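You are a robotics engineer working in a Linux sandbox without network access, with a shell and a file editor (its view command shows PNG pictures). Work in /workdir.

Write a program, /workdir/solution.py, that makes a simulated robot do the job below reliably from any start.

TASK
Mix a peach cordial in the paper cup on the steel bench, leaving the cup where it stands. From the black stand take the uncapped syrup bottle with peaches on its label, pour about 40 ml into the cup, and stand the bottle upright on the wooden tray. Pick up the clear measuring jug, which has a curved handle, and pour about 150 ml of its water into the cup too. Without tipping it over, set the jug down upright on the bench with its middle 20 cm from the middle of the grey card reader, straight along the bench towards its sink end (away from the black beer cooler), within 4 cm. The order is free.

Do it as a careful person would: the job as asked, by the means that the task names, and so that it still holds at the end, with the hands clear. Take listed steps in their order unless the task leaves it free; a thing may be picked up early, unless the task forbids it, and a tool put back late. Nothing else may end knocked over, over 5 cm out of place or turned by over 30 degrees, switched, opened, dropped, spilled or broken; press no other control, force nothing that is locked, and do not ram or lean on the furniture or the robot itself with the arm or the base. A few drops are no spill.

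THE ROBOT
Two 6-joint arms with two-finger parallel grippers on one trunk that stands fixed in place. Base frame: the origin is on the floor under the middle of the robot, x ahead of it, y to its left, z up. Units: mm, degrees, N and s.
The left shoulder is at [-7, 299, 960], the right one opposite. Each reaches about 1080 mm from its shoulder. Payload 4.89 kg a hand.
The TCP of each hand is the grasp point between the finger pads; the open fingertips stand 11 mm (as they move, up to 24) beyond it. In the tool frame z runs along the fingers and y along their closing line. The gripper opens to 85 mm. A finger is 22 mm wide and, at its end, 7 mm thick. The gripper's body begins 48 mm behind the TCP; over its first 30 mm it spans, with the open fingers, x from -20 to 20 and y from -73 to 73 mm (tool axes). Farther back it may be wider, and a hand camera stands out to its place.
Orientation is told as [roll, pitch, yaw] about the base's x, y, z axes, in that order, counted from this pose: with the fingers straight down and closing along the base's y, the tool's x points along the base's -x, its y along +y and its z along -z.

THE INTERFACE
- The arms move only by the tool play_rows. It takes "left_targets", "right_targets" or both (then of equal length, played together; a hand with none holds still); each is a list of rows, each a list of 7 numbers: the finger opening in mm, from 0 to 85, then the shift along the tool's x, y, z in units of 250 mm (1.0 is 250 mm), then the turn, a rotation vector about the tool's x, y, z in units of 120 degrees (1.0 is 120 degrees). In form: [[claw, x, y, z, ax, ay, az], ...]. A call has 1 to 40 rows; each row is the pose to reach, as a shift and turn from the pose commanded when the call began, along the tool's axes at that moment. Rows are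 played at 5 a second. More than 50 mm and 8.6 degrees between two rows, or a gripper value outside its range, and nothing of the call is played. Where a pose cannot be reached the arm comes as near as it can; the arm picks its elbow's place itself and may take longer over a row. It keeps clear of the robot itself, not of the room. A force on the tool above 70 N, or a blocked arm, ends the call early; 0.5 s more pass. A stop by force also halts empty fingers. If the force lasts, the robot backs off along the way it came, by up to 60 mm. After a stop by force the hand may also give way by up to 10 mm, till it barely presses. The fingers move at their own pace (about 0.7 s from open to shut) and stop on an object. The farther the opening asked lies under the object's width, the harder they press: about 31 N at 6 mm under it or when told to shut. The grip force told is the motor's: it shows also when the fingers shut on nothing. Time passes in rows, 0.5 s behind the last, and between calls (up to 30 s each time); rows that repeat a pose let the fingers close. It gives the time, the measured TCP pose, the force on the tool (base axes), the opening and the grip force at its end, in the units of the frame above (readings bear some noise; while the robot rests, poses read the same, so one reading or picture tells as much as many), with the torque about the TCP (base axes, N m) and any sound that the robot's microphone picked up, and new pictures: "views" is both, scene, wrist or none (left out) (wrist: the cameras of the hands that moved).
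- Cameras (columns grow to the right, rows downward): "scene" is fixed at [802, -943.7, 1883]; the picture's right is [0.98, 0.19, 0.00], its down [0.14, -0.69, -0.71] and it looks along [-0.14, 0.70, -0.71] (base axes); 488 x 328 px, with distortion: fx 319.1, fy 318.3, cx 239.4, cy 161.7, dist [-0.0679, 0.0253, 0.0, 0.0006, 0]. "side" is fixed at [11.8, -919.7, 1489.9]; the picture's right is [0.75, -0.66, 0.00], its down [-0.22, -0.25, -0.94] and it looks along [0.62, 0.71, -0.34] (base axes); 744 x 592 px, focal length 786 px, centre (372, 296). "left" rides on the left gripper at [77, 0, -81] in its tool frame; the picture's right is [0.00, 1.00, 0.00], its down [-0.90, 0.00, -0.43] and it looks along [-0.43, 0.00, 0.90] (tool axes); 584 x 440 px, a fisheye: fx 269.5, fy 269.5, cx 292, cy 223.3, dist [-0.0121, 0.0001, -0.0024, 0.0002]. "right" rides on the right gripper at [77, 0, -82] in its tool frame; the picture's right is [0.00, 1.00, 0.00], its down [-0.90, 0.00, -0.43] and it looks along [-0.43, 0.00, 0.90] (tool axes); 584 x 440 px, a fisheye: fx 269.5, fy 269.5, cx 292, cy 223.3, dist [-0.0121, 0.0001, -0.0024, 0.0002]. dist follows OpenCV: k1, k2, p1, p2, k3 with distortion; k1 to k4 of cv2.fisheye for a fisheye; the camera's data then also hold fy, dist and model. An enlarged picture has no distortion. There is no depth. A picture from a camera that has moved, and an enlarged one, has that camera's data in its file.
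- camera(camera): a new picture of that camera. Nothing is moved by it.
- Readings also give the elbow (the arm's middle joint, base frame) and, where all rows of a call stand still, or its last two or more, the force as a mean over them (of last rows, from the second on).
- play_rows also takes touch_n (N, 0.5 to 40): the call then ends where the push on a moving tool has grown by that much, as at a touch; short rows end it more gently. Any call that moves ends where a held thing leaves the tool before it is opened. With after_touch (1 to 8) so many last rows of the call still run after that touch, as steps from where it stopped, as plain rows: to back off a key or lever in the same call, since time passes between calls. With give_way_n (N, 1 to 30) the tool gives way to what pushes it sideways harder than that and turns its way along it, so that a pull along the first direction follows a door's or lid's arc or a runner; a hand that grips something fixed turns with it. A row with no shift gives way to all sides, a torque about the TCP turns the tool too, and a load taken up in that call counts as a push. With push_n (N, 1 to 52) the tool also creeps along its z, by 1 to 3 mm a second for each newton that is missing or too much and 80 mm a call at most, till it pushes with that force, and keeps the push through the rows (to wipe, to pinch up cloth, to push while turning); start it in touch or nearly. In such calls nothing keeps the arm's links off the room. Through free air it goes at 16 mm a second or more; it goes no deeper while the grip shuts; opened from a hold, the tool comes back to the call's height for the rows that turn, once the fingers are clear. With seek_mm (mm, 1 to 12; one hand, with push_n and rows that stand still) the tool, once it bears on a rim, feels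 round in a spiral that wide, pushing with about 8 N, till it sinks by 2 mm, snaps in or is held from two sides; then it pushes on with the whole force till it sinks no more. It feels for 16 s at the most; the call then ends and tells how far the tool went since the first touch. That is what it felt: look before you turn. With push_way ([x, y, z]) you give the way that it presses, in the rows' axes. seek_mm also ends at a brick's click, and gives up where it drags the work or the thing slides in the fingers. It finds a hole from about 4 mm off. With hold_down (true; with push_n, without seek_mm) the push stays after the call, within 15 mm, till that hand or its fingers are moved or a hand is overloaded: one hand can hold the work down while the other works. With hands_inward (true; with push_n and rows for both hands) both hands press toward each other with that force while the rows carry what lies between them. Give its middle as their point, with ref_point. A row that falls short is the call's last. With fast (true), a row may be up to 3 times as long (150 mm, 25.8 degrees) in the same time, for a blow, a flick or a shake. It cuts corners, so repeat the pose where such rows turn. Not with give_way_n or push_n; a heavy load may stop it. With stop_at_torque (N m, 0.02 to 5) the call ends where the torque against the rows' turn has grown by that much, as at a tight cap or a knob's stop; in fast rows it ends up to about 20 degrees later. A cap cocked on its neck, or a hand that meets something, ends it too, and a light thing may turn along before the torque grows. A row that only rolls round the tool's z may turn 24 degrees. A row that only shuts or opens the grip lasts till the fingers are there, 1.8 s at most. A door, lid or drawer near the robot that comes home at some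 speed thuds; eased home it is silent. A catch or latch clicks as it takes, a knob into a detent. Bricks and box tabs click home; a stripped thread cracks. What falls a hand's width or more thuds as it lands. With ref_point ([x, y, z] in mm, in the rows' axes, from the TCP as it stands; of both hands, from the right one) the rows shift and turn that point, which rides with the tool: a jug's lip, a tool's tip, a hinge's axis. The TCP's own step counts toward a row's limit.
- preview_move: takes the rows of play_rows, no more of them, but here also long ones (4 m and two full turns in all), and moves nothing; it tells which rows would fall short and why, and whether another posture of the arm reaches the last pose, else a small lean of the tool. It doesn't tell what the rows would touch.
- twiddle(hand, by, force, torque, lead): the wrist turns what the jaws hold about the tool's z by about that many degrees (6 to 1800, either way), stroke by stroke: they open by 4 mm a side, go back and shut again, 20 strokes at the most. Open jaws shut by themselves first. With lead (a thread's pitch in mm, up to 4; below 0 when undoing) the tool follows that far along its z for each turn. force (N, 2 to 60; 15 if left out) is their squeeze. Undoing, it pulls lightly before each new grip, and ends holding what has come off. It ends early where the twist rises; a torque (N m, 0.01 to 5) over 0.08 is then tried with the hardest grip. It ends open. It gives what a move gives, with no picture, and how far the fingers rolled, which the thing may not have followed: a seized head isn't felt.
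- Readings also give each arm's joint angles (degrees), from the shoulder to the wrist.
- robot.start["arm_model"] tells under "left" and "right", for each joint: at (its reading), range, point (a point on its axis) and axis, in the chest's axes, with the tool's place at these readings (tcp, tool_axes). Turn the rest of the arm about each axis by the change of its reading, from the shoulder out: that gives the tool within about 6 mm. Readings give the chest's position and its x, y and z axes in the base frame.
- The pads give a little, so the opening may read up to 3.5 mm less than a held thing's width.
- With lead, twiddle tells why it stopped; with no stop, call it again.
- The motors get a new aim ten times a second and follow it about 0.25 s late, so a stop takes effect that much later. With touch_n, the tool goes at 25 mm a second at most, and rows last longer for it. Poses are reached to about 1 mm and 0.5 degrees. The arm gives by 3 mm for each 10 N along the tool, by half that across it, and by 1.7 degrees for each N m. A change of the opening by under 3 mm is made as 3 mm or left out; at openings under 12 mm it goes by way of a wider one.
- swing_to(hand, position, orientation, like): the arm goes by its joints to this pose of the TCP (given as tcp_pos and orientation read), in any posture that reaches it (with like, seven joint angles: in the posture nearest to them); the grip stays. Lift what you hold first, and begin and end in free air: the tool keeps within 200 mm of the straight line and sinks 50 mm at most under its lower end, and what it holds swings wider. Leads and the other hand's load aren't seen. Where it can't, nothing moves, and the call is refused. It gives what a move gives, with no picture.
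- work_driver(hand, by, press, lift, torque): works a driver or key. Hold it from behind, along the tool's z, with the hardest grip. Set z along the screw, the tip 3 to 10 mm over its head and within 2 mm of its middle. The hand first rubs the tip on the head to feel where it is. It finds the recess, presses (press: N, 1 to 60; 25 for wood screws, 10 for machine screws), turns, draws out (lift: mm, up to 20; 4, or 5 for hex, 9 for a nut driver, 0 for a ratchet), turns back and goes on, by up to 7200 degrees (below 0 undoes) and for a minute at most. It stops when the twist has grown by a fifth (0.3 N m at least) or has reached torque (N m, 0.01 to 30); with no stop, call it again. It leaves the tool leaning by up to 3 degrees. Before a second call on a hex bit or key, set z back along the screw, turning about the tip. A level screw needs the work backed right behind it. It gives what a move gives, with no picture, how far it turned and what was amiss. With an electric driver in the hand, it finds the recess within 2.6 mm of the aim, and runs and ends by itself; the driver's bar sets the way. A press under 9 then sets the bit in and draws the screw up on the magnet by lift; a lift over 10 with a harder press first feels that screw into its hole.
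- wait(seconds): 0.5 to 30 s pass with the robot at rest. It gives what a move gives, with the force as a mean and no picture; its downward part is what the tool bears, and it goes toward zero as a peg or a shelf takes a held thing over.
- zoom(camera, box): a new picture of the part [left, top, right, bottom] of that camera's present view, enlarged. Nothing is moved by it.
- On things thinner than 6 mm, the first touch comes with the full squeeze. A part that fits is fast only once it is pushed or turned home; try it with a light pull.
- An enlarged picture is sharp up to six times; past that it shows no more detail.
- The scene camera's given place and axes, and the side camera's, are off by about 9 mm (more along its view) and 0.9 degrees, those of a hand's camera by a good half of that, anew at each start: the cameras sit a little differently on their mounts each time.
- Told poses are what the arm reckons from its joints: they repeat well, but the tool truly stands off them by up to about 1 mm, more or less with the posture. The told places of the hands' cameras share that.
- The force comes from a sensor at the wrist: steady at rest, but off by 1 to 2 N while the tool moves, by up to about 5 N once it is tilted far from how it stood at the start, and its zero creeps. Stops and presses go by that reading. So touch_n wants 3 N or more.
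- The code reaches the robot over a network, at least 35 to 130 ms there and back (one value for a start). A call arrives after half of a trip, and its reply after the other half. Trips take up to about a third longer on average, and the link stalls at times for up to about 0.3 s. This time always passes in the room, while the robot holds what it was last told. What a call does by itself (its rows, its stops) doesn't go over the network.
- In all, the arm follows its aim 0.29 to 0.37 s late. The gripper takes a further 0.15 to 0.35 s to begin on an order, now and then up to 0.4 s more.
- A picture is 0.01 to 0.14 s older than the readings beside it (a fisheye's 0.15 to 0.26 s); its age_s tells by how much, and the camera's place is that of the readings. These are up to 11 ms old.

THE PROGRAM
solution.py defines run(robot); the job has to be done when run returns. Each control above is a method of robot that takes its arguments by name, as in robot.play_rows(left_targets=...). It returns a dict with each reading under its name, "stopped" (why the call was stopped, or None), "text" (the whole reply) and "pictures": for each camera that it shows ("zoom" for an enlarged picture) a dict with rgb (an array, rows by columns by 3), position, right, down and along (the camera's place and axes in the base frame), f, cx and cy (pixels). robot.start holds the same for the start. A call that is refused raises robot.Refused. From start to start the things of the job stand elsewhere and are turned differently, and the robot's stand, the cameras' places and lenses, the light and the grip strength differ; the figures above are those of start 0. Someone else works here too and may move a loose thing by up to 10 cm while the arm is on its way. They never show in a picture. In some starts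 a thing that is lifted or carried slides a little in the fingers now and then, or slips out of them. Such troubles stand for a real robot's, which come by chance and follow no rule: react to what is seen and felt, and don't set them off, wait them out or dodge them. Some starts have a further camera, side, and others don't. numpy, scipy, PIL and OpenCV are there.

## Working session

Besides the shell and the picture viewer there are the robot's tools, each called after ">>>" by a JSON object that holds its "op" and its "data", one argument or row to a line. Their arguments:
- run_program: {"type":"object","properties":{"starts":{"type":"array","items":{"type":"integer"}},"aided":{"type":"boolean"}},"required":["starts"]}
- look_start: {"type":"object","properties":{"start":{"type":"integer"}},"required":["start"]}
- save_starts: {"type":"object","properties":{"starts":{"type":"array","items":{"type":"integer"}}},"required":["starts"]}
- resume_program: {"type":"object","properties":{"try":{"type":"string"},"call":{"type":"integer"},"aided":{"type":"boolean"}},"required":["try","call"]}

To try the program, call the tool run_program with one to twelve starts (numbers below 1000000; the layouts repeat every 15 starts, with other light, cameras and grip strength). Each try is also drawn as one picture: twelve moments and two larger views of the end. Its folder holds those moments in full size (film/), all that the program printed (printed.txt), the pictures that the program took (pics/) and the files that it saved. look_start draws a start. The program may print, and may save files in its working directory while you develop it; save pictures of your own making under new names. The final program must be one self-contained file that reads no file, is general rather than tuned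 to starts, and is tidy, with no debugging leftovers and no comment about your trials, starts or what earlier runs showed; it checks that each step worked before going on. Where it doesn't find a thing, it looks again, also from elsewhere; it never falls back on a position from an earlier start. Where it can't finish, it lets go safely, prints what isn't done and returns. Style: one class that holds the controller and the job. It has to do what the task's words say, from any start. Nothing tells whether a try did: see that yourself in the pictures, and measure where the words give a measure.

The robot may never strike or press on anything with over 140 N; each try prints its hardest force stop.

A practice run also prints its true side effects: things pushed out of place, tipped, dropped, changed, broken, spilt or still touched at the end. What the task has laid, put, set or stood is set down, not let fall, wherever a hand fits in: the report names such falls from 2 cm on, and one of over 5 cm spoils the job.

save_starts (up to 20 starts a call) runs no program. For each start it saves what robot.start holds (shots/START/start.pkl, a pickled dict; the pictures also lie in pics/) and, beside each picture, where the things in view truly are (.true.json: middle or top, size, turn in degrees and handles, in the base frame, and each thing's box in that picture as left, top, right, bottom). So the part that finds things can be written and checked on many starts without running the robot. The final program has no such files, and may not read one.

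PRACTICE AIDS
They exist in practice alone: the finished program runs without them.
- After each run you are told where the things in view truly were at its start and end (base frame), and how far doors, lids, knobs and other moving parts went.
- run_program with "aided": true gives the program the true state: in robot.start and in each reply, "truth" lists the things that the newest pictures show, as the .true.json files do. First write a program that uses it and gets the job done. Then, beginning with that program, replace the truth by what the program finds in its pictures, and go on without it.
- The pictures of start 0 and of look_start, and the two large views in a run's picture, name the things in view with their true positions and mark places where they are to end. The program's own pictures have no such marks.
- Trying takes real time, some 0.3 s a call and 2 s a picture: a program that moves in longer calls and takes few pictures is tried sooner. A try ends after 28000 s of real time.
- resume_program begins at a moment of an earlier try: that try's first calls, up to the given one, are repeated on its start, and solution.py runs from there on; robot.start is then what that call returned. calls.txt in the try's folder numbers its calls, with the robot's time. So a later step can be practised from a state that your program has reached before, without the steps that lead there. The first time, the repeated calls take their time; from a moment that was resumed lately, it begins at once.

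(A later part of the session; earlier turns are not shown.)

```bash
cd /workdir && cat src/c_motion.py src/d_look.py
```

```text
class Cordial:
    """The controller and the job. A step that can't go on raises RuntimeError and is tried afresh."""

    def __init__(self, robot):
        self.robot = robot
        self.random = np.random.default_rng(1)
        self.state = dict(robot.start)
        self.aim = {hand: self.pose(hand) for hand in OTHER}
        self.opening = {hand: 85.0 for hand in OTHER}
        self.lenses = {hand: make_lens(robot.start["pictures"][hand]) for hand in OTHER}
        self.corrections = {}
        self.room = NEAREST_ROOM
        self.furniture = dict(FURNITURE)
        self.things = {}
        self.reaching = {}
        self.held = {}
        self.setbacks = 0
        self.unfit = set()
        self.pouring = None
        self.level = CUP_FLOOR
        self.syrup = 0.0

    # ---- Readings and plain moves

    def note(self, reply):
        self.state.update(reply)
        return reply

    def pose(self, hand):
        angles = Rotation.from_euler("xyz", self.state[hand + "_orientation"], degrees=True)
        return np.array(self.state[hand + "_tcp_pos"], float), angles.as_matrix() @ FINGERS_DOWN

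    def joints(self, hand):
        return np.array(self.state[hand + "_joint angles"], float)[[0, 1, 3, 4, 5, 6]]

    def wrist(self, hand):
        return 1 if self.joints(hand)[4] > 0 else -1

    def width(self, hand):
        return self.state[hand + "_grip_width"]

    def rest(self, seconds):
        self.note(self.robot.wait(seconds=seconds))

    def bearing_force(self, hand):
        """The downward force on the resting tool."""
        self.rest(1.0)
        return -self.state[hand + "_mean force"][2]

    def whim(self):
        """Chance that lets other choices come first after setbacks."""
        return self.random.normal(0, 4 * max(self.setbacks - 1, 0))

    def load_pose(self, hand):
        return compose(self.pose(hand), self.held[hand].in_tool)

    def has_hold(self, hand):
        least, most = self.held[hand].widths
        return least < self.width(hand) < most

    def play(self, hand, poses, opening=None, fine=False, **options):
        """Plays the poses and returns why the arm stopped early, if it did.

        Fine moves count from the last commanded pose, so that small steps add up exactly.
        """
        if opening is not None:
            self.opening[hand] = float(opening)
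        while poses:
            origin = invert(self.aim[hand] if fine else self.pose(hand))
            steps = [compose(origin, pose) for pose in poses[:40]]
            shifts = np.array([shift for shift, _ in steps])
            spins = Rotation.from_matrix([axes for _, axes in steps]).as_rotvec(degrees=True)
            count = np.argmax(np.r_[np.linalg.norm(spins, axis=1), 180] > 160)
            rows = np.column_stack([np.full(len(steps), self.opening[hand]), shifts / 250, spins / 120])[:count]
            stopped = self.note(self.robot.play_rows(**{hand + "_targets": rows.tolist()}, **options))["stopped"]
            aim, here, poses = poses[count - 1], self.pose(hand), poses[count:]
            if not stopped and (np.linalg.norm(here[0] - aim[0]) > 8 or angle_between(here[1], aim[1]) > 4):
                stopped = "fell short"
            self.aim[hand] = here if stopped else aim
            if stopped:
                return stopped
        return None

    def follow(self, hand, poses, opening=None, **options):
        """Plays the poses and checks that the hand got there with what it holds."""
        stopped = self.play(hand, poses, opening, **options)
        if stopped:
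            raise RuntimeError(f"the {hand} arm {stopped}")
        if hand in self.held and not self.has_hold(hand):
            raise RuntimeError(f"the {hand} hand has lost its hold")

    def set_fingers(self, hand, opening):
        self.play(hand, [self.aim[hand]] * 5, opening, fine=True)

    # ---- Free ways

    def body(self, hand, joints=None):
        """The spheres of an arm with its load, as it stands or at each of the given joint angles."""
        in_tool = np.vstack([finger_spheres(self.width(hand)), load_spheres(self.held.get(hand))])
        centres, radii = arm_spheres(hand, self.joints(hand) if joints is None else joints, in_tool)
        return centres.reshape(-1, 3), np.tile(radii, len(centres))

    def in_room(self, points):
        return (points - self.room[0]) @ self.room[1]

    def room_gaps(self, centres, radii, touching=(), wariness=1.0):
        """The gaps from spheres to all that stands above the bench top; those to loose things divided by wariness."""
        boxes = [box for box in self.furniture.values() if box[5] > BENCH_TOP]
        gaps = box_distance(self.in_room(centres), boxes) - radii
        for name, pose in self.things.items():
            if name not in touching:
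                gaps = np.minimum(gaps, (thing_distance(name, pose, centres) - radii) / wariness)
        return gaps

    def clearances(self, hand, joints, grip=None, opening=None, other="as it stands", **how):
        """For each row of joint angles, the least gap between the arm or what it grips and anything else."""
        joints = np.atleast_2d(joints)
        result = np.full(len(joints), -math.inf)
        within = ~np.isnan(joints[:, 0])
        if not within.any():
            return result
        if opening is None:
            opening = grip.widths[1] if grip else max(self.width(hand), self.opening[hand])
        load = load_spheres(grip)
        centres, radii = arm_spheres(hand, joints[within], np.vstack([finger_spheres(opening), load]))
        own = len(radii) - len(load)
        tops = [box for box in self.furniture.values() if box[5] <= BENCH_TOP]
        gaps = [self.room_gaps(centres, radii, **how).min(axis=1),
                (box_distance(self.in_room(centres[:, :own]), tops) - radii[:own]).min(axis=1),
                (box_distance(centres, TRUNK) - radii).min(axis=1),
                own_gaps(centres, radii)]
        other = self.body(OTHER[hand]) if isinstance(other, str) else other
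        if other is not None:
            gaps.append(gaps_between(centres, radii, other[0][None], other[1]) - 10)
        result[within] = np.min(gaps, axis=0)
        return result

    def path_clearance(self, hand, poses, wrist, **how):
        joints = inverse_path(hand, poses, wrist)
        return -math.inf if np.isnan(joints).any() else self.clearances(hand, joints, **how).min()

    def route(self, hand, goal, margin, **how):
        """Poses that take the empty hand to the goal's joint angles clear of everything, or None."""
        ends, wrist = np.array([self.joints(hand), goal]), self.wrist(hand)
        at_ends = self.clearances(hand, ends, **how)

        def leg(a, b):
            path = joint_line(hand, a, b)
            poses = list(zip(*forward(hand, path)[:2]))
            need = (at_ends - 3 + 0.6 * np.abs(path[:, None] - ends).max(axis=2)).min(axis=1)
            free = self.clearances(hand, inverse_path(hand, poses, wrist), **how) >= np.minimum(need, margin)
            return poses if free.all() else None

        direct = leg(*ends)
        if direct:
            return direct
        backed_off = [(tcp + up * UP - back * axes[:, 2], axes) for tcp, axes in zip(*forward(hand, ends)[:2])
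                      for up, back in ((90, 0), (60, 70), (0, 90), (180, 50), (260, 0))]
        others = ends[0] + (ends[1] - ends[0]) * self.random.uniform(0, 1, (400, 6))
        others += self.random.normal(0, 22, others.shape)
        vias = inverse(hand, backed_off + list(zip(*forward(hand, others)[:2])), wrist)
        gaps = self.clearances(hand, vias, **how)
        nodes, gaps = np.vstack([ends, vias[gaps >= margin]]), np.r_[margin, margin, gaps[gaps >= margin]]
        scaled = nodes * [1.5, 1.5, 1.2, 1, 0.8, 0.5]
        return cheapest_chain(cdist(scaled, scaled) + 10, np.minimum(gaps, 80) / 2, lambda a, b: leg(nodes[a], nodes[b]))

    def travel(self, hand, pose, wrist=1, opening=None):
        """Takes the empty hand to the pose, with its wrist bent the given way."""
        goal = inverse(hand, [pose], wrist)[0]
        if self.clearances(hand, goal, opening=opening)[0] < 5:
            raise RuntimeError(f"the {hand} hand has no room where it should go")
        if wrist != self.wrist(hand):
            self.turn_wrist_over(hand)
        self.travel_to_joints(hand, goal, opening)

    def travel_to_joints(self, hand, goal, opening=None):
        """Keeps well away from the loose things where there is room, since someone may have moved them."""
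        widest = max(self.width(hand), opening or 0)
        for margin, wariness in ((35, 3.0), (30, 2.0), (25, 1.3), (15, 1.0), (15, 1.0)):
            path = self.route(hand, goal, margin, wariness=wariness, opening=widest)
            if path:
                return self.follow(hand, path, opening)
        raise RuntimeError(f"there is no free way for the {hand} arm")

    def park(self, hand):
        if np.linalg.norm(self.pose(hand)[0] - PARKING[hand][0]) > 20:
            self.travel(hand, PARKING[hand], opening=85)

    def turn_wrist_over(self, hand):
        """Swings the fifth joint through zero, in the free air over the arm's own side."""
        sides = {1: np.array([-62.0, -28, 104, 150, 25, -80]), -1: np.array([-62.0, -28, 104, 10, -25, 60])}
        wrist = self.wrist(hand)
        self.travel_to_joints(hand, sides[wrist])
        goal = sides[-wrist]
        tcp, axes, _ = forward(hand, goal)
        angles = Rotation.from_matrix(axes[0] @ FINGERS_DOWN).as_euler("xyz", degrees=True)
        self.note(self.robot.swing_to(hand=hand, position=tcp[0].tolist(), orientation=angles.tolist(),
                                      like=np.insert(goal, 2, 0.0).tolist()))
        self.aim[hand] = self.pose(hand)
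        if self.wrist(hand) == wrist:
            raise RuntimeError(f"the {hand} wrist didn't turn over")

    def carry_path(self, grip, start, goal, margin, **how):
        """Poses for carrying a thing upright from one pose to another, as low and direct as can be, or None."""
        spin = Rotation.from_matrix(goal[1] @ start[1].T).as_rotvec(degrees=True)[2]
        arm, axes = tool_for(grip, (np.zeros(3), turn(UP, -spin) @ goal[1]))

        def poses(states):
            turns = Rotation.from_rotvec(np.outer(states[:, 3], UP), degrees=True).as_matrix()
            return list(zip(states[:, :3] + turns @ arm, turns @ axes))

        def spare(states, joints):
            need = at_ends - 50 / margin + 0.3 * np.maximum(cdist(states, ends) - 40, 0)
            return self.clearances(grip.hand, joints, grip, **how) - np.minimum(need.min(axis=1), margin)

        def leg(a, b):
            count = math.ceil(max(np.linalg.norm((b - a)[:3]) / 16, abs(b[3] - a[3]) / 4, 1))
            states = np.linspace(a, b, count + 1)
            path = poses(states)
            joints = inverse_path(grip.hand, path, grip.wrist)
            return path[1:] if not np.isnan(joints).any() and spare(states, joints).min() >= 0 else None

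        for whole_spin in (spin, spin - math.copysign(360, spin))[:1 + (abs(spin) > 90)]:
            ends = np.array([[*start[0], 0], [*goal[0], whole_spin]])
            at_ends = self.clearances(grip.hand, inverse(grip.hand, poses(ends), grip.wrist), grip, **how)
            if at_ends[0] < -15 or at_ends[1] < 0:
                return None
            vias, low = np.zeros((0, 4)), ends[:, 2].min()
            for rise in (0, 30, 60, 90, 120, 155):
                others = ends[0] + (ends[1] - ends[0]) * self.random.uniform(0, 1, (700, 2))[:, [0, 0, 0, 1]]
                others += self.random.normal(0, [130, 130, 0, 25], others.shape)
                nearby = [end + [*(far * heading(way)), 0] for end in ends
                          for way in range(0, 360, 30 if rise else 10) for far in (way / 12 if rise else 70, 110)]
                level = np.vstack([nearby, others])
                level[:, 2] = low + rise
                vias = np.vstack([level, vias[self.random.uniform(0, 1, len(vias)) < 0.6]])
                spares = in_parts(lambda part: spare(part, inverse(grip.hand, poses(part), grip.wrist)), vias, 300)
                vias, strides = vias[spares >= 0], 15 + np.r_[10, 10, np.minimum(spares[spares >= 0], 70)]
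                nodes = np.vstack([ends, vias])
                scaled, height = nodes * [1, 1, 1, 2], (nodes[:, None, 2] + nodes[:, 2]) / 2 - low
                path = cheapest_chain(cdist(scaled, scaled) * (1 + height / 80) + 15, strides,
                                      lambda a, b: leg(nodes[a], nodes[b]))
                if path:
                    return [compose(pose, grip.in_tool) for pose in line(tool_for(grip, start), poses(ends)[0], 10, 3) + path]
        return None

    # ---- Looking

    def look(self, hand, target=None, size=None):
        """A view from the resting hand; enlarged to size mm around the target, if there is one."""
        tool, lens = self.pose(hand), self.lenses[hand]
        lens.pose = compose(tool, (CAMERA_PLACE, CAMERA_AXES))
        box = size and zoom_box(lens, target, size)
        if box:
            picture = self.note(self.robot.zoom(camera=hand, box=box))["pictures"]["zoom"]
        else:
            picture = self.note(self.robot.camera(camera=hand))["pictures"][hand]
        other = OTHER[hand]
        centres, radii = arm_spheres(other, self.joints(other), finger_spheres(self.width(other)))
        knuckles = [(12, side * (self.width(hand) / 4 + 14), -50, 21) for side in (-1, 1)]
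        own = np.vstack([finger_spheres(self.width(hand)), knuckles, HAND_SPHERES[:1]])
        view = make_view(hand, picture, np.vstack([tool[0] + own[:, :3] @ tool[1].T, centres[0]]),
                         np.r_[own[:, 3] + 1, radii])
        view.mount = lens.pose
        if self.corrections:
            correct_view(view, *self.corrections[hand])
        return view

    def mark(self, name):
        return self.things[name][0] + SIGHTS[name].height * UP

    def floor(self, places):
        """The height of the bench top or the tray's floor at the places."""
        if "tray" not in self.things:
            return BENCH_TOP
        middle, axes = self.things["tray"]
        return BENCH_TOP + TRAY_FLOOR * (np.abs((places - middle) @ axes)[..., :2] < TRAY_HALF).all(axis=-1)

    def find(self, name, views, box):
        """Looks for a thing within the box, notes where it is and tells whether it was found."""
        if name == "bottle":
            feet = level_grid(box, BENCH_TOP, 2.0).reshape(-1, 3)
            feet[:, 2] = self.floor(feet)
            others = [box for title, box in self.furniture.items() if title.endswith(" bottles")]
            if others:
                feet = feet[box_distance(self.in_room(feet + 50 * UP), others) > 15]
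            found = find_bottle(views[0], feet, np.eye(3))
        else:
            found = {"cup": find_cup, "jug": find_jug, "reader": find_reader, "tray": find_tray}[name](views, box)
        return self.accept(name, *found, SIGHTS[name].far if len(views) > 1 or box[1] - box[0] > 99 else SIGHTS[name].near)

    def accept(self, name, pose, score, least):
        if score < least:
            return False
        self.things[name] = pose
        if name == "bottle" and box_distance(self.in_room(pose[0] + UP), [FURNITURE["bottles"]]) < 0:
            self.furniture.pop("bottles", None)
            self.furniture.update(other_bottles(self.in_room(pose[0])))
        return True

    def survey(self):
        """Looks over the bench with both hands and finds the room and the things."""
        views = []
        for hand in OTHER:
            for spot in SURVEY[hand]:
                change = self.random.uniform(-1, 1, 5) * [40, 60, 30, 20, 10] * bool(self.corrections)
                pose = looking_down(*(spot + change))
                if self.clearances(hand, inverse(hand, [pose], 1))[0] > 20:
                    self.travel(hand, pose)
                    self.rest(0.5)
                    views.append(self.look(hand))
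            self.park(hand)
        if not self.corrections:
            errors = mount_errors(views)
            for hand in OTHER:
                tints = np.vstack([view.tint[view.clear > 0] for view in views if view.hand == hand])
                self.corrections[hand] = errors[hand], np.median(tints, axis=0)
            for view in views:
                correct_view(view, *self.corrections[view.hand])
        room, score = find_bench(views)
        if score < 0.5:
            raise RuntimeError("the bench isn't found")
        self.room = room
        x, y = room[0][:2]
        for name in ("cup", "jug", "reader", "tray"):
            self.find(name, views, (x + 30, x + 660, y - 950, y - 30))
        self.accept("bottle", *find_peaches([view for view in views if view.hand == "left"],
                                            (x + 200, x + 700, y - 60, y + 260)), SIGHTS["bottle"].far)
        missing = set(SIGHTS) - set(self.things)
        if missing:
            raise RuntimeError("not found: " + ", ".join(sorted(missing)))
        self.inspect("right", "jug")

    def viewpoint(self, hand, name, wrist, near):
        """A free pose with a clear view of a thing, as near as can be to the given joint angles."""
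        target, count = self.mark(name), 900
        sides, slants = self.random.uniform(0, 360, count), self.random.uniform(*SIGHTS[name].slants, count)
        distances = self.random.uniform(280, 650, count) + 0.4 * SIGHTS[name].size
        eyes = np.array([target + far * (turn(heading(side), slant) @ UP)
                         for side, slant, far in zip(sides, slants, distances)])
        poses = [camera_pose(eye, target, self.random.uniform(0, 360)) for eye in eyes]
        joints = inverse(hand, poses, wrist)
        gaps = self.clearances(hand, joints, opening=85, wariness=2.0)
        sights = target + (eyes - target)[:, None] * np.linspace(0.2, 1, 14)[:, None]
        centres, radii = self.body(OTHER[hand])
        seen = np.minimum(self.room_gaps(sights, 0, touching=(name,)).min(axis=1),
                          gaps_between(sights, np.zeros(14), centres[None], radii))
        merits = (2 * np.minimum(gaps, 45) + np.minimum(seen, 60) - 0.25 * distances
                  - 0.3 * np.linalg.norm(np.nan_to_num(joints) - near, axis=1))
        merits[(gaps < 18) | (seen < 5)] = -math.inf
        if merits.max() == -math.inf:
            raise RuntimeError(f"the {hand} hand has no view of the {name}")
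        return poses[merits.argmax()]

    def inspect(self, hand, name, wrist=None, near=None):
        """Takes a close look at where a thing was. If it has gone, it must be found and then seen from elsewhere."""
        wrist, last_seen = wrist or self.wrist(hand), self.things[name]

        def seek(reach):
            view = self.look(hand, self.mark(name), SIGHTS[name].size + reach)
            return self.find(name, [view], box_around(self.things[name][0], reach))

        for _ in range(5):
            self.travel(hand, self.viewpoint(hand, name, wrist, self.joints(hand) if near is None else near), wrist, 85)
            self.rest(0.5)
            if seek(15):
                return
            self.things[name] = last_seen
            if seek(45) or seek(140):
                seek(15)
            near = self.joints(hand) + self.random.normal(0, 40, 6)
        self.things[name] = last_seen
        raise RuntimeError(f"the {name} isn't found")

    def confirm(self, hand, name):
        """Checks from where the hand is that a thing is still in its place, and refines that place."""
        self.rest(0.5)
        view, pose = self.look(hand, self.mark(name), SIGHTS[name].size + 10), self.things[name]
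        if name == "bottle":
            found = self.find(name, [view], box_around(pose[0], 10))
        elif name == "cup":
            found = self.accept(name, *fit_cup(view, pose, (8, 4, 2)), SIGHTS[name].near)
        else:
            fitted, score = fit_jug([view], pose)
            found = self.accept(name, pose, score * (np.linalg.norm(fitted[0] - pose[0]) < 7), 0.27)
        if not found:
            raise RuntimeError(f"the {name} isn't where it was")
```

```bash
cd /workdir && cat src/b_view.py src/b_find.py; cat src/z_debug.py
```

```text
# ---- Pictures

def make_lens(picture):
    axes = np.column_stack([picture["right"], picture["down"], picture["along"]]).astype(float)
    return SimpleNamespace(pose=(np.array(picture["position"], float), axes),
                           focal=np.array([picture["f"], picture.get("fy", picture["f"])], float),
                           centre=np.array([picture["cx"], picture["cy"]], float) - 0.5,
                           size=np.array(picture["rgb"].shape[1::-1]),
                           fisheye=picture["dist"] if picture.get("model") == "fisheye" else None)


def make_view(hand, picture, centres, radii):
    """A picture of a hand's camera with its geometry, and a mask of where the given spheres leave it clear."""
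    view = make_lens(picture)
    view.hand, view.rgb = hand, np.ascontiguousarray(picture["rgb"])
    columns, rows = view.size.tolist()
    rays = own_rays(view, np.stack(np.meshgrid(np.arange(0, columns, 4), np.arange(0, rows, 4)), -1) + 1.5)
    centres = (centres - view.pose[0]) @ view.pose[1]
    hidden = (rays @ centres.T > np.sqrt(np.maximum(rowdot(centres, centres) - radii ** 2, 0))).any(axis=-1)
    hidden |= rays[..., 2] < math.cos(math.radians(60))
    view.clear = cv2.resize(np.uint8(~hidden), (columns, rows), interpolation=cv2.INTER_NEAREST)
    view.clear[[0, 1, -2, -1]] = view.clear[:, [0, 1, -2, -1]] = 0
    logs = np.log(np.float32(view.rgb) + 12)
    view.light = logs.mean(axis=2)
    view.tint = cv2.GaussianBlur(logs[..., :2] - logs[..., 1:], (0, 0), 0.7)
    return view


def nudged(pose, change):
    """The pose after a shift and a turn (a rotation vector) in its own axes."""
    return compose(pose, (change[:3], Rotation.from_rotvec(change[3:], degrees=True).as_matrix()))


def correct_view(view, error, cast):
    """Takes the error of the camera's mount and its colour cast out of a view."""
    view.pose = compose(nudged(view.mount, error), compose(invert(view.mount), view.pose))
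    view.tint = view.tint - np.float32(cast)


def lens_bend(view, angle):
    return 1 + sum(k * angle ** (2 * i + 2) for i, k in enumerate(view.fisheye))


def own_rays(view, at):
    flat = (at - view.centre) / view.focal
    if view.fisheye is None:
        return unit(np.concatenate([flat, np.ones_like(flat[..., :1])], -1))
    seen = angle = np.linalg.norm(flat, axis=-1, keepdims=True) + 1e-9
    for _ in range(5):
        angle = seen / lens_bend(view, angle)
    return np.concatenate([flat / seen * np.sin(angle), np.cos(angle)], -1)


def pixels(view, points):
    own = (points - view.pose[0]) @ view.pose[1]
    if view.fisheye is None:
        return own[..., :2] / np.maximum(own[..., 2:], 1e-3) * view.focal + view.centre
    aside = np.linalg.norm(own[..., :2], axis=-1, keepdims=True) + 1e-9
    angle = np.minimum(np.arctan2(aside, own[..., 2:]), 1.5)
    return own[..., :2] / aside * angle * lens_bend(view, angle) * view.focal + view.centre


def zoom_box(lens, target, size):
    """The part of a fisheye's picture that shows size mm around the target, if enlarging it shows more."""
    half = max(lens.focal[0] * size / np.linalg.norm(target - lens.pose[0]) + 5, 37)
    if half > 150:
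        return None
    middle = np.clip(pixels(lens, target), half, lens.size - half)
    rays = own_rays(lens, middle + half * np.array([(0, 0), (-1, -1), (-1, 1), (1, -1), (1, 1)]))
    spread = np.ptp(rays[:, :2] / np.maximum(rays[:, 2:], 0.01), axis=0).max()
    return [int(edge) for edge in (*(middle - half), *(middle + half))] if spread * rays[0, 2] < 1.7 else None


def sample(view, image, points):
    """The image's values at a two-dimensional array of points; NaN where these are out of sight."""
    at = np.clip(pixels(view, points), -1e4, 1e4).astype(np.float32)
    values = cv2.remap(np.float32(image), at, None, cv2.INTER_LINEAR)
    values[cv2.remap(view.clear, at, None, cv2.INTER_NEAREST) == 0] = np.nan
    return values


def in_parts(rate, places, size=10000):
    """The rating of each of very many places."""
    return np.concatenate([rate(part) for part in np.array_split(places, 1 + len(places) // size)])


def level_grid(box, z, step):
    """Points on the level z within the box (x0, x1, y0, y1)."""
    x, y = np.meshgrid(np.arange(box[0], box[1], step), np.arange(box[2], box[3], step), indexing="ij")
    return np.stack([x, y, np.full(x.shape, z)], -1).astype(float)


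def box_around(place, reach):
    return place[0] - reach, place[0] + reach, place[1] - reach, place[1] + reach


def mean_of_seen(values, axis=0, least=0.0):
    """The mean without the NaNs, pulled towards zero where fewer than least values are there."""
    seen = np.isfinite(values).sum(axis=axis)
    return np.nansum(values, axis=axis) / np.maximum(seen, max(least, 1e-9))


def mosaic(views, images, grid):
    """What the views agree on at the points of the grid."""
    with warnings.catch_warnings():
        warnings.simplefilter("ignore")
        return np.nanmedian([sample(view, image, grid) for view, image in zip(views, images)], axis=0)


def moved(image, by):
    """The image as read that many cells further on."""
    matrix = np.float32([[1, 0, by[1]], [0, 1, by[0]]])
    return cv2.warpAffine(image, matrix, image.shape[1::-1], flags=cv2.INTER_LINEAR | cv2.WARP_INVERSE_MAP,
                          borderValue=math.nan)


def peak(scores):
    return np.unravel_index(np.argmax(np.nan_to_num(scores, nan=-1e9)), scores.shape)


def mount_errors(views):
    """How each hand's camera sits off its told pose, from marks that several views share."""
    sift = cv2.SIFT_create(1500, contrastThreshold=0.015)
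    marks = []
    for view in views:
        points, looks = sift.detectAndCompute(cv2.cvtColor(view.rgb, cv2.COLOR_RGB2GRAY),
                                              cv2.erode(view.clear, np.ones((9, 9), np.uint8)))
        marks.append((own_rays(view, np.array([point.pt for point in points]) - 0.25), looks))
    pairs = []
    for a, b in itertools.combinations(range(len(views)), 2):
        matches = cv2.BFMatcher().knnMatch(marks[a][1], marks[b][1], k=2)
        good = np.array([(m.queryIdx, m.trainIdx) for m, second in matches if m.distance < 0.75 * second.distance])
        if len(good) and np.linalg.norm(views[a].pose[0] - views[b].pose[0]) > 40:
            pairs.append((a, b, marks[a][0][good[:, 0]], marks[b][0][good[:, 1]]))

    def misses(errors):
        """For each pair of rays, the angles by which they miss each other and the bench top."""
        poses = [nudged(view.pose, errors[:6] if view.hand == "left" else errors[6:]) for view in views]
        angles, heights = [], []
        for a, b, from_a, from_b in pairs:
            p, q, between = from_a @ poses[a][1].T, from_b @ poses[b][1].T, poses[b][0] - poses[a][0]
            across = np.cross(p, q)
            angles.append(across @ between / np.sqrt(np.sum(np.cross(between, p) ** 2 + np.cross(between, q) ** 2, 1)))
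            far = rowdot(np.cross(between, q), across) / rowdot(across, across)
            heights.append((poses[a][0][2] + far * p[:, 2] - BENCH_TOP) / np.abs(far) * np.linalg.norm(across, axis=1))
        return np.degrees(np.concatenate(angles)), np.degrees(np.concatenate(heights))

    def residuals(errors):
        angles, heights = misses(errors)
        return np.r_[softened(np.r_[angles[near], heights[on_bench] / 1.5] / scale), errors / spread]

    errors, spread = np.zeros(12), np.tile([3.5, 3.5, 3.5, 0.4, 0.4, 0.4], 2)
    for scale in (0.8, 0.3, 0.15, 0.1):
        angles, heights = misses(errors)
        near = np.abs(angles) < 4 * scale
        on_bench = near & (np.abs(heights) < 2 * scale) & (scale < 0.2)
        errors = least_squares(residuals, errors, x_scale=spread, max_nfev=25).x
    return {"left": errors[:6], "right": errors[6:]}


def softened(residuals):
    """Residuals that give wild ones little say in a least squares fit."""
    return np.sign(residuals) * np.sqrt(np.log1p(residuals ** 2))


# ---- Finding things. Each finder gives a pose and a score from 0 to 1 for how well the pictures bear it out.

def find_bench(views):
    """The room's frame, from the bench's front edge and the edge at its cooler end."""
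    step = 3.0
    grid = level_grid((0, 1400, -900, 750), BENCH_TOP, step)
    light = mosaic(views, [view.light for view in views], grid).astype(np.float32)
    rises = [np.tanh((moved(light, way) - moved(light, -way)) / 0.12) for way in (np.array([1, 0]), np.array([0, -1]))]
    best = (None, -1.0)
    for yaw in np.arange(-12, 12.1, 0.5):
        matrix = cv2.getRotationMatrix2D((300, 140), -yaw, 1)
        front, end = (cv2.warpAffine(np.nan_to_num(rise), matrix, rise.shape[::-1]) for rise in rises)
        front = cv2.blur(front, (270, 1), anchor=(269, 0), borderType=cv2.BORDER_CONSTANT)
        end = cv2.blur(end, (1, 200), anchor=(0, 0), borderType=cv2.BORDER_CONSTANT)
        scores = (front + end) / 2
        scores[:78] = scores[230:] = scores[:, :270] = 0
        row, column = peak(scores)
        if scores[row, column] > best[1]:
            at = cv2.invertAffineTransform(matrix) @ [column, row, 1]
            corner = grid[0, 0] * [1, 1, 0] + step * np.array([at[1], at[0], 0])
            best = (corner, turn(UP, yaw)), scores[row, column]
    return best


def dark_line(inside, on, outside):
    return np.minimum(inside, outside) - on


def bright_rim(inside, on, outside):
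    return np.abs(inside - outside)


def find_ring(views, box, z, radius):
    """The middle of the circle on the level z along which the views best show a dark line."""
    step, pad = 2.0, math.ceil(radius / 2) + 3
    grid = level_grid(np.array(box) + np.array([-1, 1, -1, 1]) * pad * step, z, step)
    rows, columns = np.array(grid.shape[:2]) - 2 * pad
    total, count = np.zeros((rows, columns)), np.zeros((rows, columns))
    for view in views:
        blur = max(0.5, 0.8 * view.focal[0] / (view.pose[0][2] - z))
        light = sample(view, cv2.GaussianBlur(view.light, (0, 0), blur), grid)
        for angle in range(0, 360, 10):
            cells = [np.rint(pad + (radius + out) / step * heading(angle)[:2]).astype(int) for out in (-4, 0, 4)]
            votes = np.tanh(dark_line(*(light[i:i + rows, j:j + columns] for i, j in cells)) / 0.12)
            total += np.nan_to_num(np.maximum(votes, -0.2))
            count += np.isfinite(votes)
    scores = total / np.maximum(count, 30 if len(views) < 3 else 90)
    row, column = peak(scores)
    return grid[row + pad, column + pad]


def fit_outline(views, pose, outline, spread, contrast, reaches):
    """Moves the pose, about as far as spread allows, till its outline (points, outward ways) lies on the pictures'."""
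    points, ways = outline
    free = np.flatnonzero(spread)
    change = np.zeros(6)

    def residuals(values):
        change[free] = values
        place, axes = nudged(pose, change)
        misses = [rowdot(pixels(view, place + points[keep] @ axes.T) - found, normals)
                  for view, keep, found, normals in sightings]
        return np.r_[softened(np.concatenate(misses) / max(reach / 3, 0.5)), values / np.array(spread)[free]]

    for reach in reaches:
        place, axes = nudged(pose, change)
        sightings = [trace(view, place + points @ axes.T, ways @ axes.T, axes[:, 2], contrast, reach) for view in views]
        if sum(keep.sum() for _, keep, _, _ in sightings) < 10:
            return pose, 0.0
        fit = least_squares(residuals, change[free], x_scale=np.array(spread)[free])
        residuals(fit.x)
    return nudged(pose, change), np.sum(np.abs(fit.fun[:-len(free)]) < 1.1) / len(points) / len(views)


def trace(view, points, ways, up, contrast, reach):
    """Where the view shows a line or edge near the points: which of them, the pixels (in mm) and the normals."""
    at = pixels(view, points)
    along = unit(pixels(view, points + 0.1 * np.cross(up, ways)) - at)
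    normals = along[:, ::-1] * [1, -1]
    per_mm = view.focal[0] / np.linalg.norm(points - view.pose[0], axis=1, keepdims=True)
    offsets = np.arange(-reach, reach + 0.01, 0.1)
    light = np.where(view.clear, cv2.GaussianBlur(view.light, (0, 0), 0.8), np.nan).astype(np.float32)
    width = np.maximum(1.0, 2.0 / per_mm) * (2.2 if contrast is dark_line else 0.6)
    strips = [cv2.remap(light, np.float32(at[:, None] + ((offsets + side * width) * per_mm)[..., None] * normals[:, None]),
                        None, cv2.INTER_LINEAR, borderValue=math.nan) for side in (-1, 0, 1)]
    strength = np.nan_to_num(contrast(*strips))
    keep = strength.max(axis=1) > 0.04
    found = at + offsets[strength.argmax(axis=1), None] * per_mm * normals
    return view, keep, found[keep], (normals / per_mm)[keep]


def jug_rim():
    angles = np.r_[np.arange(-40, 40, 2.5), np.arange(40, 320, 4)]
    radii = JUG_RIM + 12 * np.exp(-(angles / 17) ** 2)
    points = np.array([-radius * heading(angle) + (JUG_HEIGHT - 1) * UP for angle, radius in zip(angles, radii)])
    return points, unit(np.cross(np.roll(points, -1, 0) - np.roll(points, 1, 0), UP))


def fit_cup(view, pose, reaches):
    """Moves the cup's pose to where the view shows the far side and the flanks of its rim."""
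    middle = pose[0] + (CUP_HEIGHT - CUP_ROLL) * UP
    ways = np.array([heading(bearing(middle - view.pose[0]) + angle) for angle in range(-117, 118, 3)])
    sights = unit(middle + CUP_RADIUS * ways - view.pose[0])
    outward = unit(np.cross(sights, np.cross(ways, UP)))
    outward *= np.sign(rowdot(outward, ways))[:, None]
    points = (CUP_RADIUS - CUP_ROLL) * ways + CUP_ROLL * outward + (CUP_HEIGHT - CUP_ROLL) * UP
    return fit_outline([view], standing(pose[0]), (points, ways), [5, 5, 0, 0, 0, 0], bright_rim, reaches)


def cup_scores(view, places):
    """How much it looks as if a white cup with two brown bands stood at each of the places."""
    front = unit((view.pose[0] - places) * [1, 1, 0])
    aside = np.cross(UP, front)

    def brown(z, angles=(-65, -35, 0, 35, 65)):
        ways = np.array([heading(angle) for angle in angles]) * (30 + 13 * z / CUP_HEIGHT)
        points = places[:, None] + ways[:, :1] * front[:, None] + ways[:, 1:2] * aside[:, None] + z * UP
        return sample(view, view.tint.sum(axis=2), points)

    white = np.maximum(np.abs(brown(57)), np.abs(brown(102)))
    bands = np.tanh((np.minimum(np.minimum(brown(34), brown(81)), 0.6) - white) / 0.25).mean(axis=1)
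    return bands - np.tanh(np.abs(brown(104, (120, 180, 240))) / 0.6).mean(axis=1) / 2


def find_cup(views, box):
    places = level_grid(box, BENCH_TOP, 5.0).reshape(-1, 3)
    for step in (1.5, None):
        scores = np.array([in_parts(lambda part: cup_scores(view, part), places) for view in views])
        scores = mean_of_seen(np.maximum(scores, 0), least=min(2, len(views)))
        place = places[scores.argmax()]
        places = step and level_grid(box_around(place, 8), BENCH_TOP, step).reshape(-1, 3)
    pose, score = max((fit_cup(view, standing(place), (7, 4, 2)) for view in views), key=lambda found: found[1])
    return pose, score * (scores.max() > 0.08)


def cup_bore(z):
    return CUP_FLOOR_BORE + (CUP_TOP_BORE - CUP_FLOOR_BORE) * (z - CUP_FLOOR) / (CUP_HEIGHT - CUP_FLOOR)


def cup_volume(level):
    a, b = cup_bore(CUP_FLOOR) - 0.4, cup_bore(level) - 0.4
    return math.pi / 3000 * (level - CUP_FLOOR) * (a * a + a * b + b * b)


def far_wall(view, cup):
    """The light on the cup's far inner wall, by direction and by height; NaN where the near rim hides it."""
    ways = np.array([heading(bearing(cup[0] - view.pose[0]) + angle) for angle in range(-60, 61, 2)])
    points = ways[:, None] * cup_bore(WALL_HEIGHTS)[:, None] + WALL_HEIGHTS[:, None] * UP
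    eye = view.pose[0] - cup[0]
    at_rim = points + (eye - points) * (CUP_HEIGHT - points[..., 2:]) / (eye[2] - points[..., 2:])
    values = sample(view, cv2.GaussianBlur(view.light, (0, 0), 1.0), cup[0] + points)
    values[(np.hypot(at_rim[..., 0], at_rim[..., 1]) > CUP_TOP_BORE - 3) & (rowdot(at_rim, ways[30]) < 0)] = np.nan
    return values


def floor_light(wall):
    """How light the cup's floor is against the upper part of its wall."""
    return mean_of_seen(wall[:, WALL_HEIGHTS < 2], None) - mean_of_seen(wall[:, WALL_HEIGHTS > 45], None)


def cup_level(wall, before, edge):
    """The height, not far from the one before, at which the drink meets the wall, and how clear that edge is."""
    rise = (np.roll(wall, -5, axis=1) - np.roll(wall, 5, axis=1))[:, 5:-5]
    heights = WALL_HEIGHTS[5:-5]
    shown = ndimage.gaussian_filter1d(mean_of_seen(np.tanh(rise / edge), least=15), 3)
    shown *= (heights > before - 5) & (heights < before + 25)
    near = np.abs(heights - heights[shown.argmax()]) < 3
    edges = np.nan_to_num(rise[:, near])
    edges = edges[edges.max(axis=1) > 0.5 * np.percentile(edges.max(axis=1), 75)]
    if not len(edges):
        return CUP_FLOOR, 0.0
    levels = np.sort(heights[near][edges.argmax(axis=1)])
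    return levels[len(levels) // 4:len(levels) - len(levels) // 4].mean(), shown.max()


def fit_jug(views, pose):
    return fit_outline(views, pose, jug_rim(), [5, 5, 0, 0, 0, 4], dark_line, (5, 3, 2))


def find_jug(views, box):
    middle = find_ring(views, box, BENCH_TOP + JUG_HEIGHT - 1, JUG_RIM)
    points, ways = jug_rim()
    spout = np.hypot(points[:, 0], points[:, 1]) > JUG_RIM + 3
    yaws = np.arange(0, 360, 2)
    strips = [np.array([(points + out * ways)[spout] @ turn(UP, yaw).T for yaw in yaws]) + standing(middle)[0]
              for out in (-3.5, 0, 3.5)]
    votes = [np.tanh(dark_line(*(sample(view, view.light, strip) for strip in strips)) / 0.12) for view in views]
    shown = ndimage.uniform_filter1d(mean_of_seen(np.hstack(votes), 1, spout.sum()), 3, mode="wrap")
    pose, score = fit_jug(views, standing(middle, yaws[shown.argmax()]))
    return pose, score * (1.0 if shown.max() > 0.06 else 0.4)


def find_reader(views, box):
    """The card reader, by its red and green keys and its dark display."""
    step = 2.0
    grid = level_grid(np.array(box) + [-130, 130, -130, 130], BENCH_TOP + 26, step)
    tint = mosaic(views, [view.tint for view in views], grid).astype(np.float32)
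    red, green = (np.tanh(cv2.GaussianBlur(sign * tint[..., 0], (3, 3), 2) / size) for sign, size in ((1, 0.5), (-1, 0.2)))
    light = mosaic(views, [view.light for view in views], grid + 14 * UP).astype(np.float32)
    frame = [((x, side * 27), (x, side * 36)) for x in (-14, 3, 19) for side in (-1, 1)]
    frame += [((19, y), (30, y)) for y in (-20, 0, 20)]
    best = (None, 0.0)
    for yaw in range(0, 360, 2):
        def at(image, x, y):
            return moved(image, turn(UP, yaw) @ [x, y, 0] / step)
        keys = np.nan_to_num([at(red, -74, 16), at(green, -74, -16)])
        if keys.min(axis=0).max() > 0.2:
            display = np.mean([np.tanh((at(light, *outside) - at(light, *inside)) / 0.6) for inside, outside in frame], 0)
            scores = np.nan_to_num(keys.sum(axis=0) + display) / 3 * (keys.min(axis=0) > 0.2)
            best = max(best, (standing(grid[peak(scores)], yaw), scores.max()), key=lambda found: found[1])
    return best


def find_tray(views, box):
    """The tray, as the box whose outline covers the wood colour in all views."""
    wood = [np.float32((view.tint[..., 0] > 0.1) & (view.tint[..., 1] > 0.3)) for view in views]
    grid = level_grid(np.array(box) + [-200, 200, -200, 200], BENCH_TOP + 30, 4.0)
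    found = np.uint8(mean_of_seen(np.array([sample(view, image, grid) for view, image in zip(views, wood)])) > 0.65)
    found = cv2.morphologyEx(cv2.morphologyEx(found, cv2.MORPH_CLOSE, np.ones((5, 5))), cv2.MORPH_OPEN, np.ones((15, 15)))
    _, labels, stats, _ = cv2.connectedComponentsWithStats(found)
    if len(stats) < 2:
        return None, 0.0
    middle = grid[labels == 1 + stats[1:, cv2.CC_STAT_AREA].argmax()].mean(axis=0)
    x, y = TRAY_HALF
    corners = np.array([(a * x, b * y, z) for a in np.linspace(-1, 1, 5) for b in (-1, 1) for z in (0, 50)]
                       + [(a * x, b * y / 2, 75) for a in (-1, 1) for b in (-1, 1)])
    weights = [np.where(view.clear, 2 * image - 1, 0) for view, image in zip(views, wood)]

    def cover(values):
        place, axes = standing(values[:2], values[2])
        total = area = 0
        for view, weight in zip(views, weights):
            hull = cv2.convexHull(np.int32(np.clip(pixels(view, place + corners @ axes.T), -3e3, 3e3) * 8))
            inside = cv2.fillConvexPoly(np.zeros_like(view.clear), hull, 1, shift=3) * view.clear
            total, area = total + weight[inside > 0].sum(), area + np.count_nonzero(inside)
        return total, total / max(area, 1)

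    start = np.array(max(([*middle[:2], yaw] for yaw in range(0, 180, 15)), key=lambda values: cover(values)[0]))
    fit = minimize(lambda values: -cover(values)[0], start, method="Nelder-Mead",
                   options={"initial_simplex": start + np.vstack([np.zeros(3), np.diag([-30, 30, 8])]),
                            "xatol": 1, "fatol": 1e9})
    return standing(fit.x[:2], fit.x[2]), cover(fit.x)[1]


def find_peaches(views, box):
    """The bottle whose label has a spot with the colour of peaches."""
    grid = level_grid(box, BENCH_TOP + 68, 3.0)
    colours = [sample(view, np.clip(((view.tint - [0.32, 0.08]) / [0.15, 0.12]).min(axis=2), 0, 1), grid) for view in views]
    scores = cv2.GaussianBlur(mean_of_seen(np.array(colours), least=min(2, len(views))), (0, 0), 3)
    spot = grid[peak(scores)]
    away = unit((spot - np.mean([view.pose[0] for view in views], axis=0)) * [1, 1, 0])
    return standing(spot + BOTTLE_RADIUS * away), scores.max()


def neck_scores(view, places, axis):
    """How much it looks as if a bottle along the axis had its neck's gold stripe around each of the places."""
    front = view.pose[0] - places
    front = unit(front - np.outer(front @ axis, axis))
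    aside = np.cross(axis, front)
    gold = np.maximum(np.minimum(view.tint[..., 0] * 2, view.tint[..., 1]), 0.05)

    def read(image, marks):
        marks = np.array([(NECK_RADIUS * math.sqrt(max(1 - (y / NECK_RADIUS) ** 2, 0)), y, z) for y, z in marks])
        return sample(view, image, places[:, None] + marks[:, :1] * front[:, None] + marks[:, 1:2] * aside[:, None]
                      + marks[:, 2:] * axis)

    across = (-12.5, -10, -5, 0, 5, 10, 12.5)
    stripe, over, band = ([(y, z) for y in across] for z in (0, 4.5, -6.5))
    beside = read(gold, [(-16.5, 0), (16.5, 0)])
    coloured = np.tanh((read(gold, stripe) - (read(gold, over) + read(gold, band)) / 2) / 0.22).mean(axis=1)
    lighter = np.tanh((read(view.light, stripe) - read(view.light, band)) / 0.5).mean(axis=1)
    ends = np.tanh((read(gold, stripe)[:, [0, -1]] - beside) / 0.3).mean(axis=1)
    return np.nan_to_num(0.5 * coloured + 0.3 * lighter + 0.2 * ends)


def find_bottle(view, feet, axes):
    """Of the places for a bottle's foot, the one for which the view shows its neck; the middle ones are likelier."""
    middle = feet.mean(axis=0)
    farthest = rowdot(feet - middle, feet - middle).max()
    for _ in range(2):
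        scores = in_parts(lambda part: neck_scores(view, part, axes[:, 2]), feet + STRIPE_HEIGHT * axes[:, 2])
        best = np.argmax(scores - 0.15 * rowdot(feet - middle, feet - middle) / farthest)
        foot = feet[best]
        feet = level_grid(box_around(foot, 5), foot[2], 0.4).reshape(-1, 3)
    return (foot, axes), scores[best]


def outline_scores(view, places, axes):
    """How well the view's edges run along the outline of a bottle at each of the poses, and not just outside it."""
    light = cv2.GaussianBlur(view.light, (0, 0), 0.9)
    slope = (cv2.Sobel(light, -1, 1, 0) + 1j * cv2.Sobel(light, -1, 0, 1)) / 8
    grain = slope ** 2 / (np.abs(slope) ** 2 + 0.012 ** 2)
    grain = cv2.GaussianBlur(np.dstack([grain.real, grain.imag]), (0, 0), 1.3)
    z = np.arange(110.0, 272, 3)
    radii = np.interp(z, *BOTTLE_PROFILE)
    eye = ((view.pose[0] - places)[:, None] @ axes).transpose(2, 0, 1)
    aside = np.arccos(np.clip((radii - np.gradient(radii, z) * (z - eye[2])) / np.hypot(*eye[:2]), -1, 1))
    votes = []
    for way in np.arctan2(eye[1], eye[0]) + [aside, -aside]:
        on, outside = (places[:, None] + np.stack([r * np.cos(way), r * np.sin(way), z + 0 * way], -1)
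                       @ axes.transpose(0, 2, 1) for r in (radii - 0.5, radii + 1.8))
        along = unit(np.gradient(pixels(view, on), axis=1)) @ [1, 1j]
        votes.append(-((sample(view, grain, on) - 0.7 * sample(view, grain, outside)) @ [1, -1j] * along ** 2).real)
    return mean_of_seen(np.hstack(votes), 1, 25)


def rim_scores(view, places, axes):
    """How well the view shows the rim of a jug at each of the poses."""
    points, ways = jug_rim()
    light = cv2.GaussianBlur(view.light, (0, 0), 1.2)
    strips = (places[:, None] + (points + out * ways)[::2] @ axes.transpose(0, 2, 1) for out in (-2.5, 0, 2.5))
    votes = np.tanh(dark_line(*(sample(view, light, strip) for strip in strips)) / 0.15)
    return mean_of_seen(np.maximum(votes, -0.2), 1, 12)


import time as _time
np.set_printoptions(precision=1,suppress=True,linewidth=200,legacy='1.25')
_N={'peach syrup bottle':'bottle','paper cup':'cup','serving tray':'tray','measuring jug':'jug'}
_T={}
def _tp(t):
    p=np.array(t.get('centre') or t['top'],float)
    if t['name']=='measuring jug': p=p-14.7*heading(t['yaw'])
    return p
_F=open('log.txt','w',buffering=1); _print=print
def print(*a,**k): _print(*a,**k); _print(*a,file=_F,**k)
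def _say(s,*a):
    loud=a[0] in('STOP','SOUND') or (a[0]=='MOVED' and np.linalg.norm(a[2]-a[4])>8) or (a[0]=='IN HAND' and abs(a[2][2])>16) or (a[0]=='see' and a[-1] and float(a[2])<0.15)
    _print(f"[{s.state['clock']:.0f}]",*a,file=_F)
    if loud: _print(f"[{s.state['clock']:.0f}]",*a)
def _wrap(name,after=None,before=None):
    f=getattr(Cordial,name)
    def g(s,*a,**k):
        if before: before(s,*a,**k)
        r=f(s,*a,**k)
        if after: after(s,r,*a,**k)
        return r
    g.__name__=name; setattr(Cordial,name,g)
def _note(s,r,reply):
    if reply.get('stopped') and 'as much as was asked' not in reply['stopped']: _say(s,'STOP',reply['stopped'][:150],[s.pose(h)[0] for h in OTHER],[s.width(h) for h in OTHER])
    if 'ound' in reply.get('text',''): _say(s,'SOUND',[l for l in reply['text'].split('\n') if 'sound' in l.lower()])
    for t in reply.get('truth') or []:
        n=_N.get(t['name'])
        if not n: continue
        held=[h for h in s.held if s.held[h].thing==n]
        if held:
            P=s.load_pose(held[0]); c=compose(P,(np.array([0,0,158.]) if n=='bottle' else np.array([14.7,0,72.]),np.eye(3)))[0]
            d=(np.array(t['centre'])-c)@P[1]; k='slid'+n
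            if np.linalg.norm(d-_T.get(k,np.zeros(3)))>4: _say(s,'IN HAND',n,d,'tilt',t['tilt'],'told',round(math.degrees(math.acos(min(1,P[1][2,2])))),'z',round(P[0][2]-900),'w',s.width(held[0])); _T[k]=d
        else:
            _T.pop('slid'+n,None)
            if n in _T and (np.linalg.norm(_tp(t)-_tp(_T[n]))>2.5 or abs(t.get('tilt',0)-_T[n].get('tilt',0))>2):
                _say(s,'MOVED',n,_tp(_T[n]),'->',_tp(t),'yaw',_T[n]['yaw'],t['yaw'],'tilt',t.get('tilt'),'tcp dist',[round(np.linalg.norm(s.pose(h)[0]-_tp(_T[n]))) for h in OTHER])
        _T[n]=t
_wrap('note',_note)
def _acc(s,r,name,pose,score,least):
    e=''
    if pose is not None:
        e=f"{pose[0][:2]} {bearing(pose[1][:,0]):.0f}"
        if name in _T: e+=f" err {(pose[0]-_tp(_T[name]))[:2]}"+(f" {wrap(bearing(pose[1][:,0])-_T[name]['yaw']):.0f}" if name in('jug','tray') else '')
    if not r or score<0.6 or (name in _T and np.linalg.norm((pose[0]-_tp(_T[name]))[:2])>(8 if name=='tray' or s.state['clock']<45 else 3.5)): _say(s,'see',name,f'{score:.2f}',e,'' if r else 'REJECTED')
_wrap('accept',_acc)
_wrap('pick',lambda s,r,g:_say(s,'picked',g[0].thing,g[0].hand,'w',s.width(g[0].hand),'N',round(s.held[g[0].hand].weight,1)))
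_wrap('release',None,lambda s,h:_say(s,'release',h,s.load_pose(h)[0] if h in s.held else '',s.width(h)))
_wrap('bring_to_cup',lambda s,r:_say(s,'way',s.pouring.way,s.pouring.spin))
_cl=cup_level; _L={}
def cup_level(*a):
    r=_cl(*a); _L['r']=r; return r
_wrap('read_cup',lambda s,r:_print(f" {_L['t']:.1f}:{'-' if r is None else round(r)}({_L['r'][1]*100:.0f})",end='',file=_F))
_wrap('tilt_to',None,lambda s,t:_L.update(t=t))
_W=[]
_wrap('check_load',lambda s,r,h,l=0:_W.append(f'{r:.1f}/{-s.held[h].slip[2]:.0f}'))
_wrap('track',lambda s,r,h:r and _say(s,'SLID',s.held[h].thing,s.held[h].slip[[2,4]]))
def _car(s,r,h,p): _say(s,'carried',*_W); _W.clear()
_wrap('carry',_car,lambda *a:_W.clear())
_wrap('play',lambda s,r,h,p,*a,**k:r and len(p)<=8 and h in s.held and k.get('touch_n') and _say(s,'touch',s.state[h+'_ft_force'],'z',round(s.load_pose(h)[0][2]-900)))
_wrap('sip',lambda s,*a:_print(file=_F))
_wrap('stop_pouring',lambda s,*a:_print(file=_F))
_wrap('survey',lambda s,r:_say(s,'room',s.room[0],round(bearing(s.room[1][:,0]),1),'cpu',round(_time.process_time())))
_wrap('run',lambda s,r:_say(s,'end cpu',round(_time.process_time())))
```

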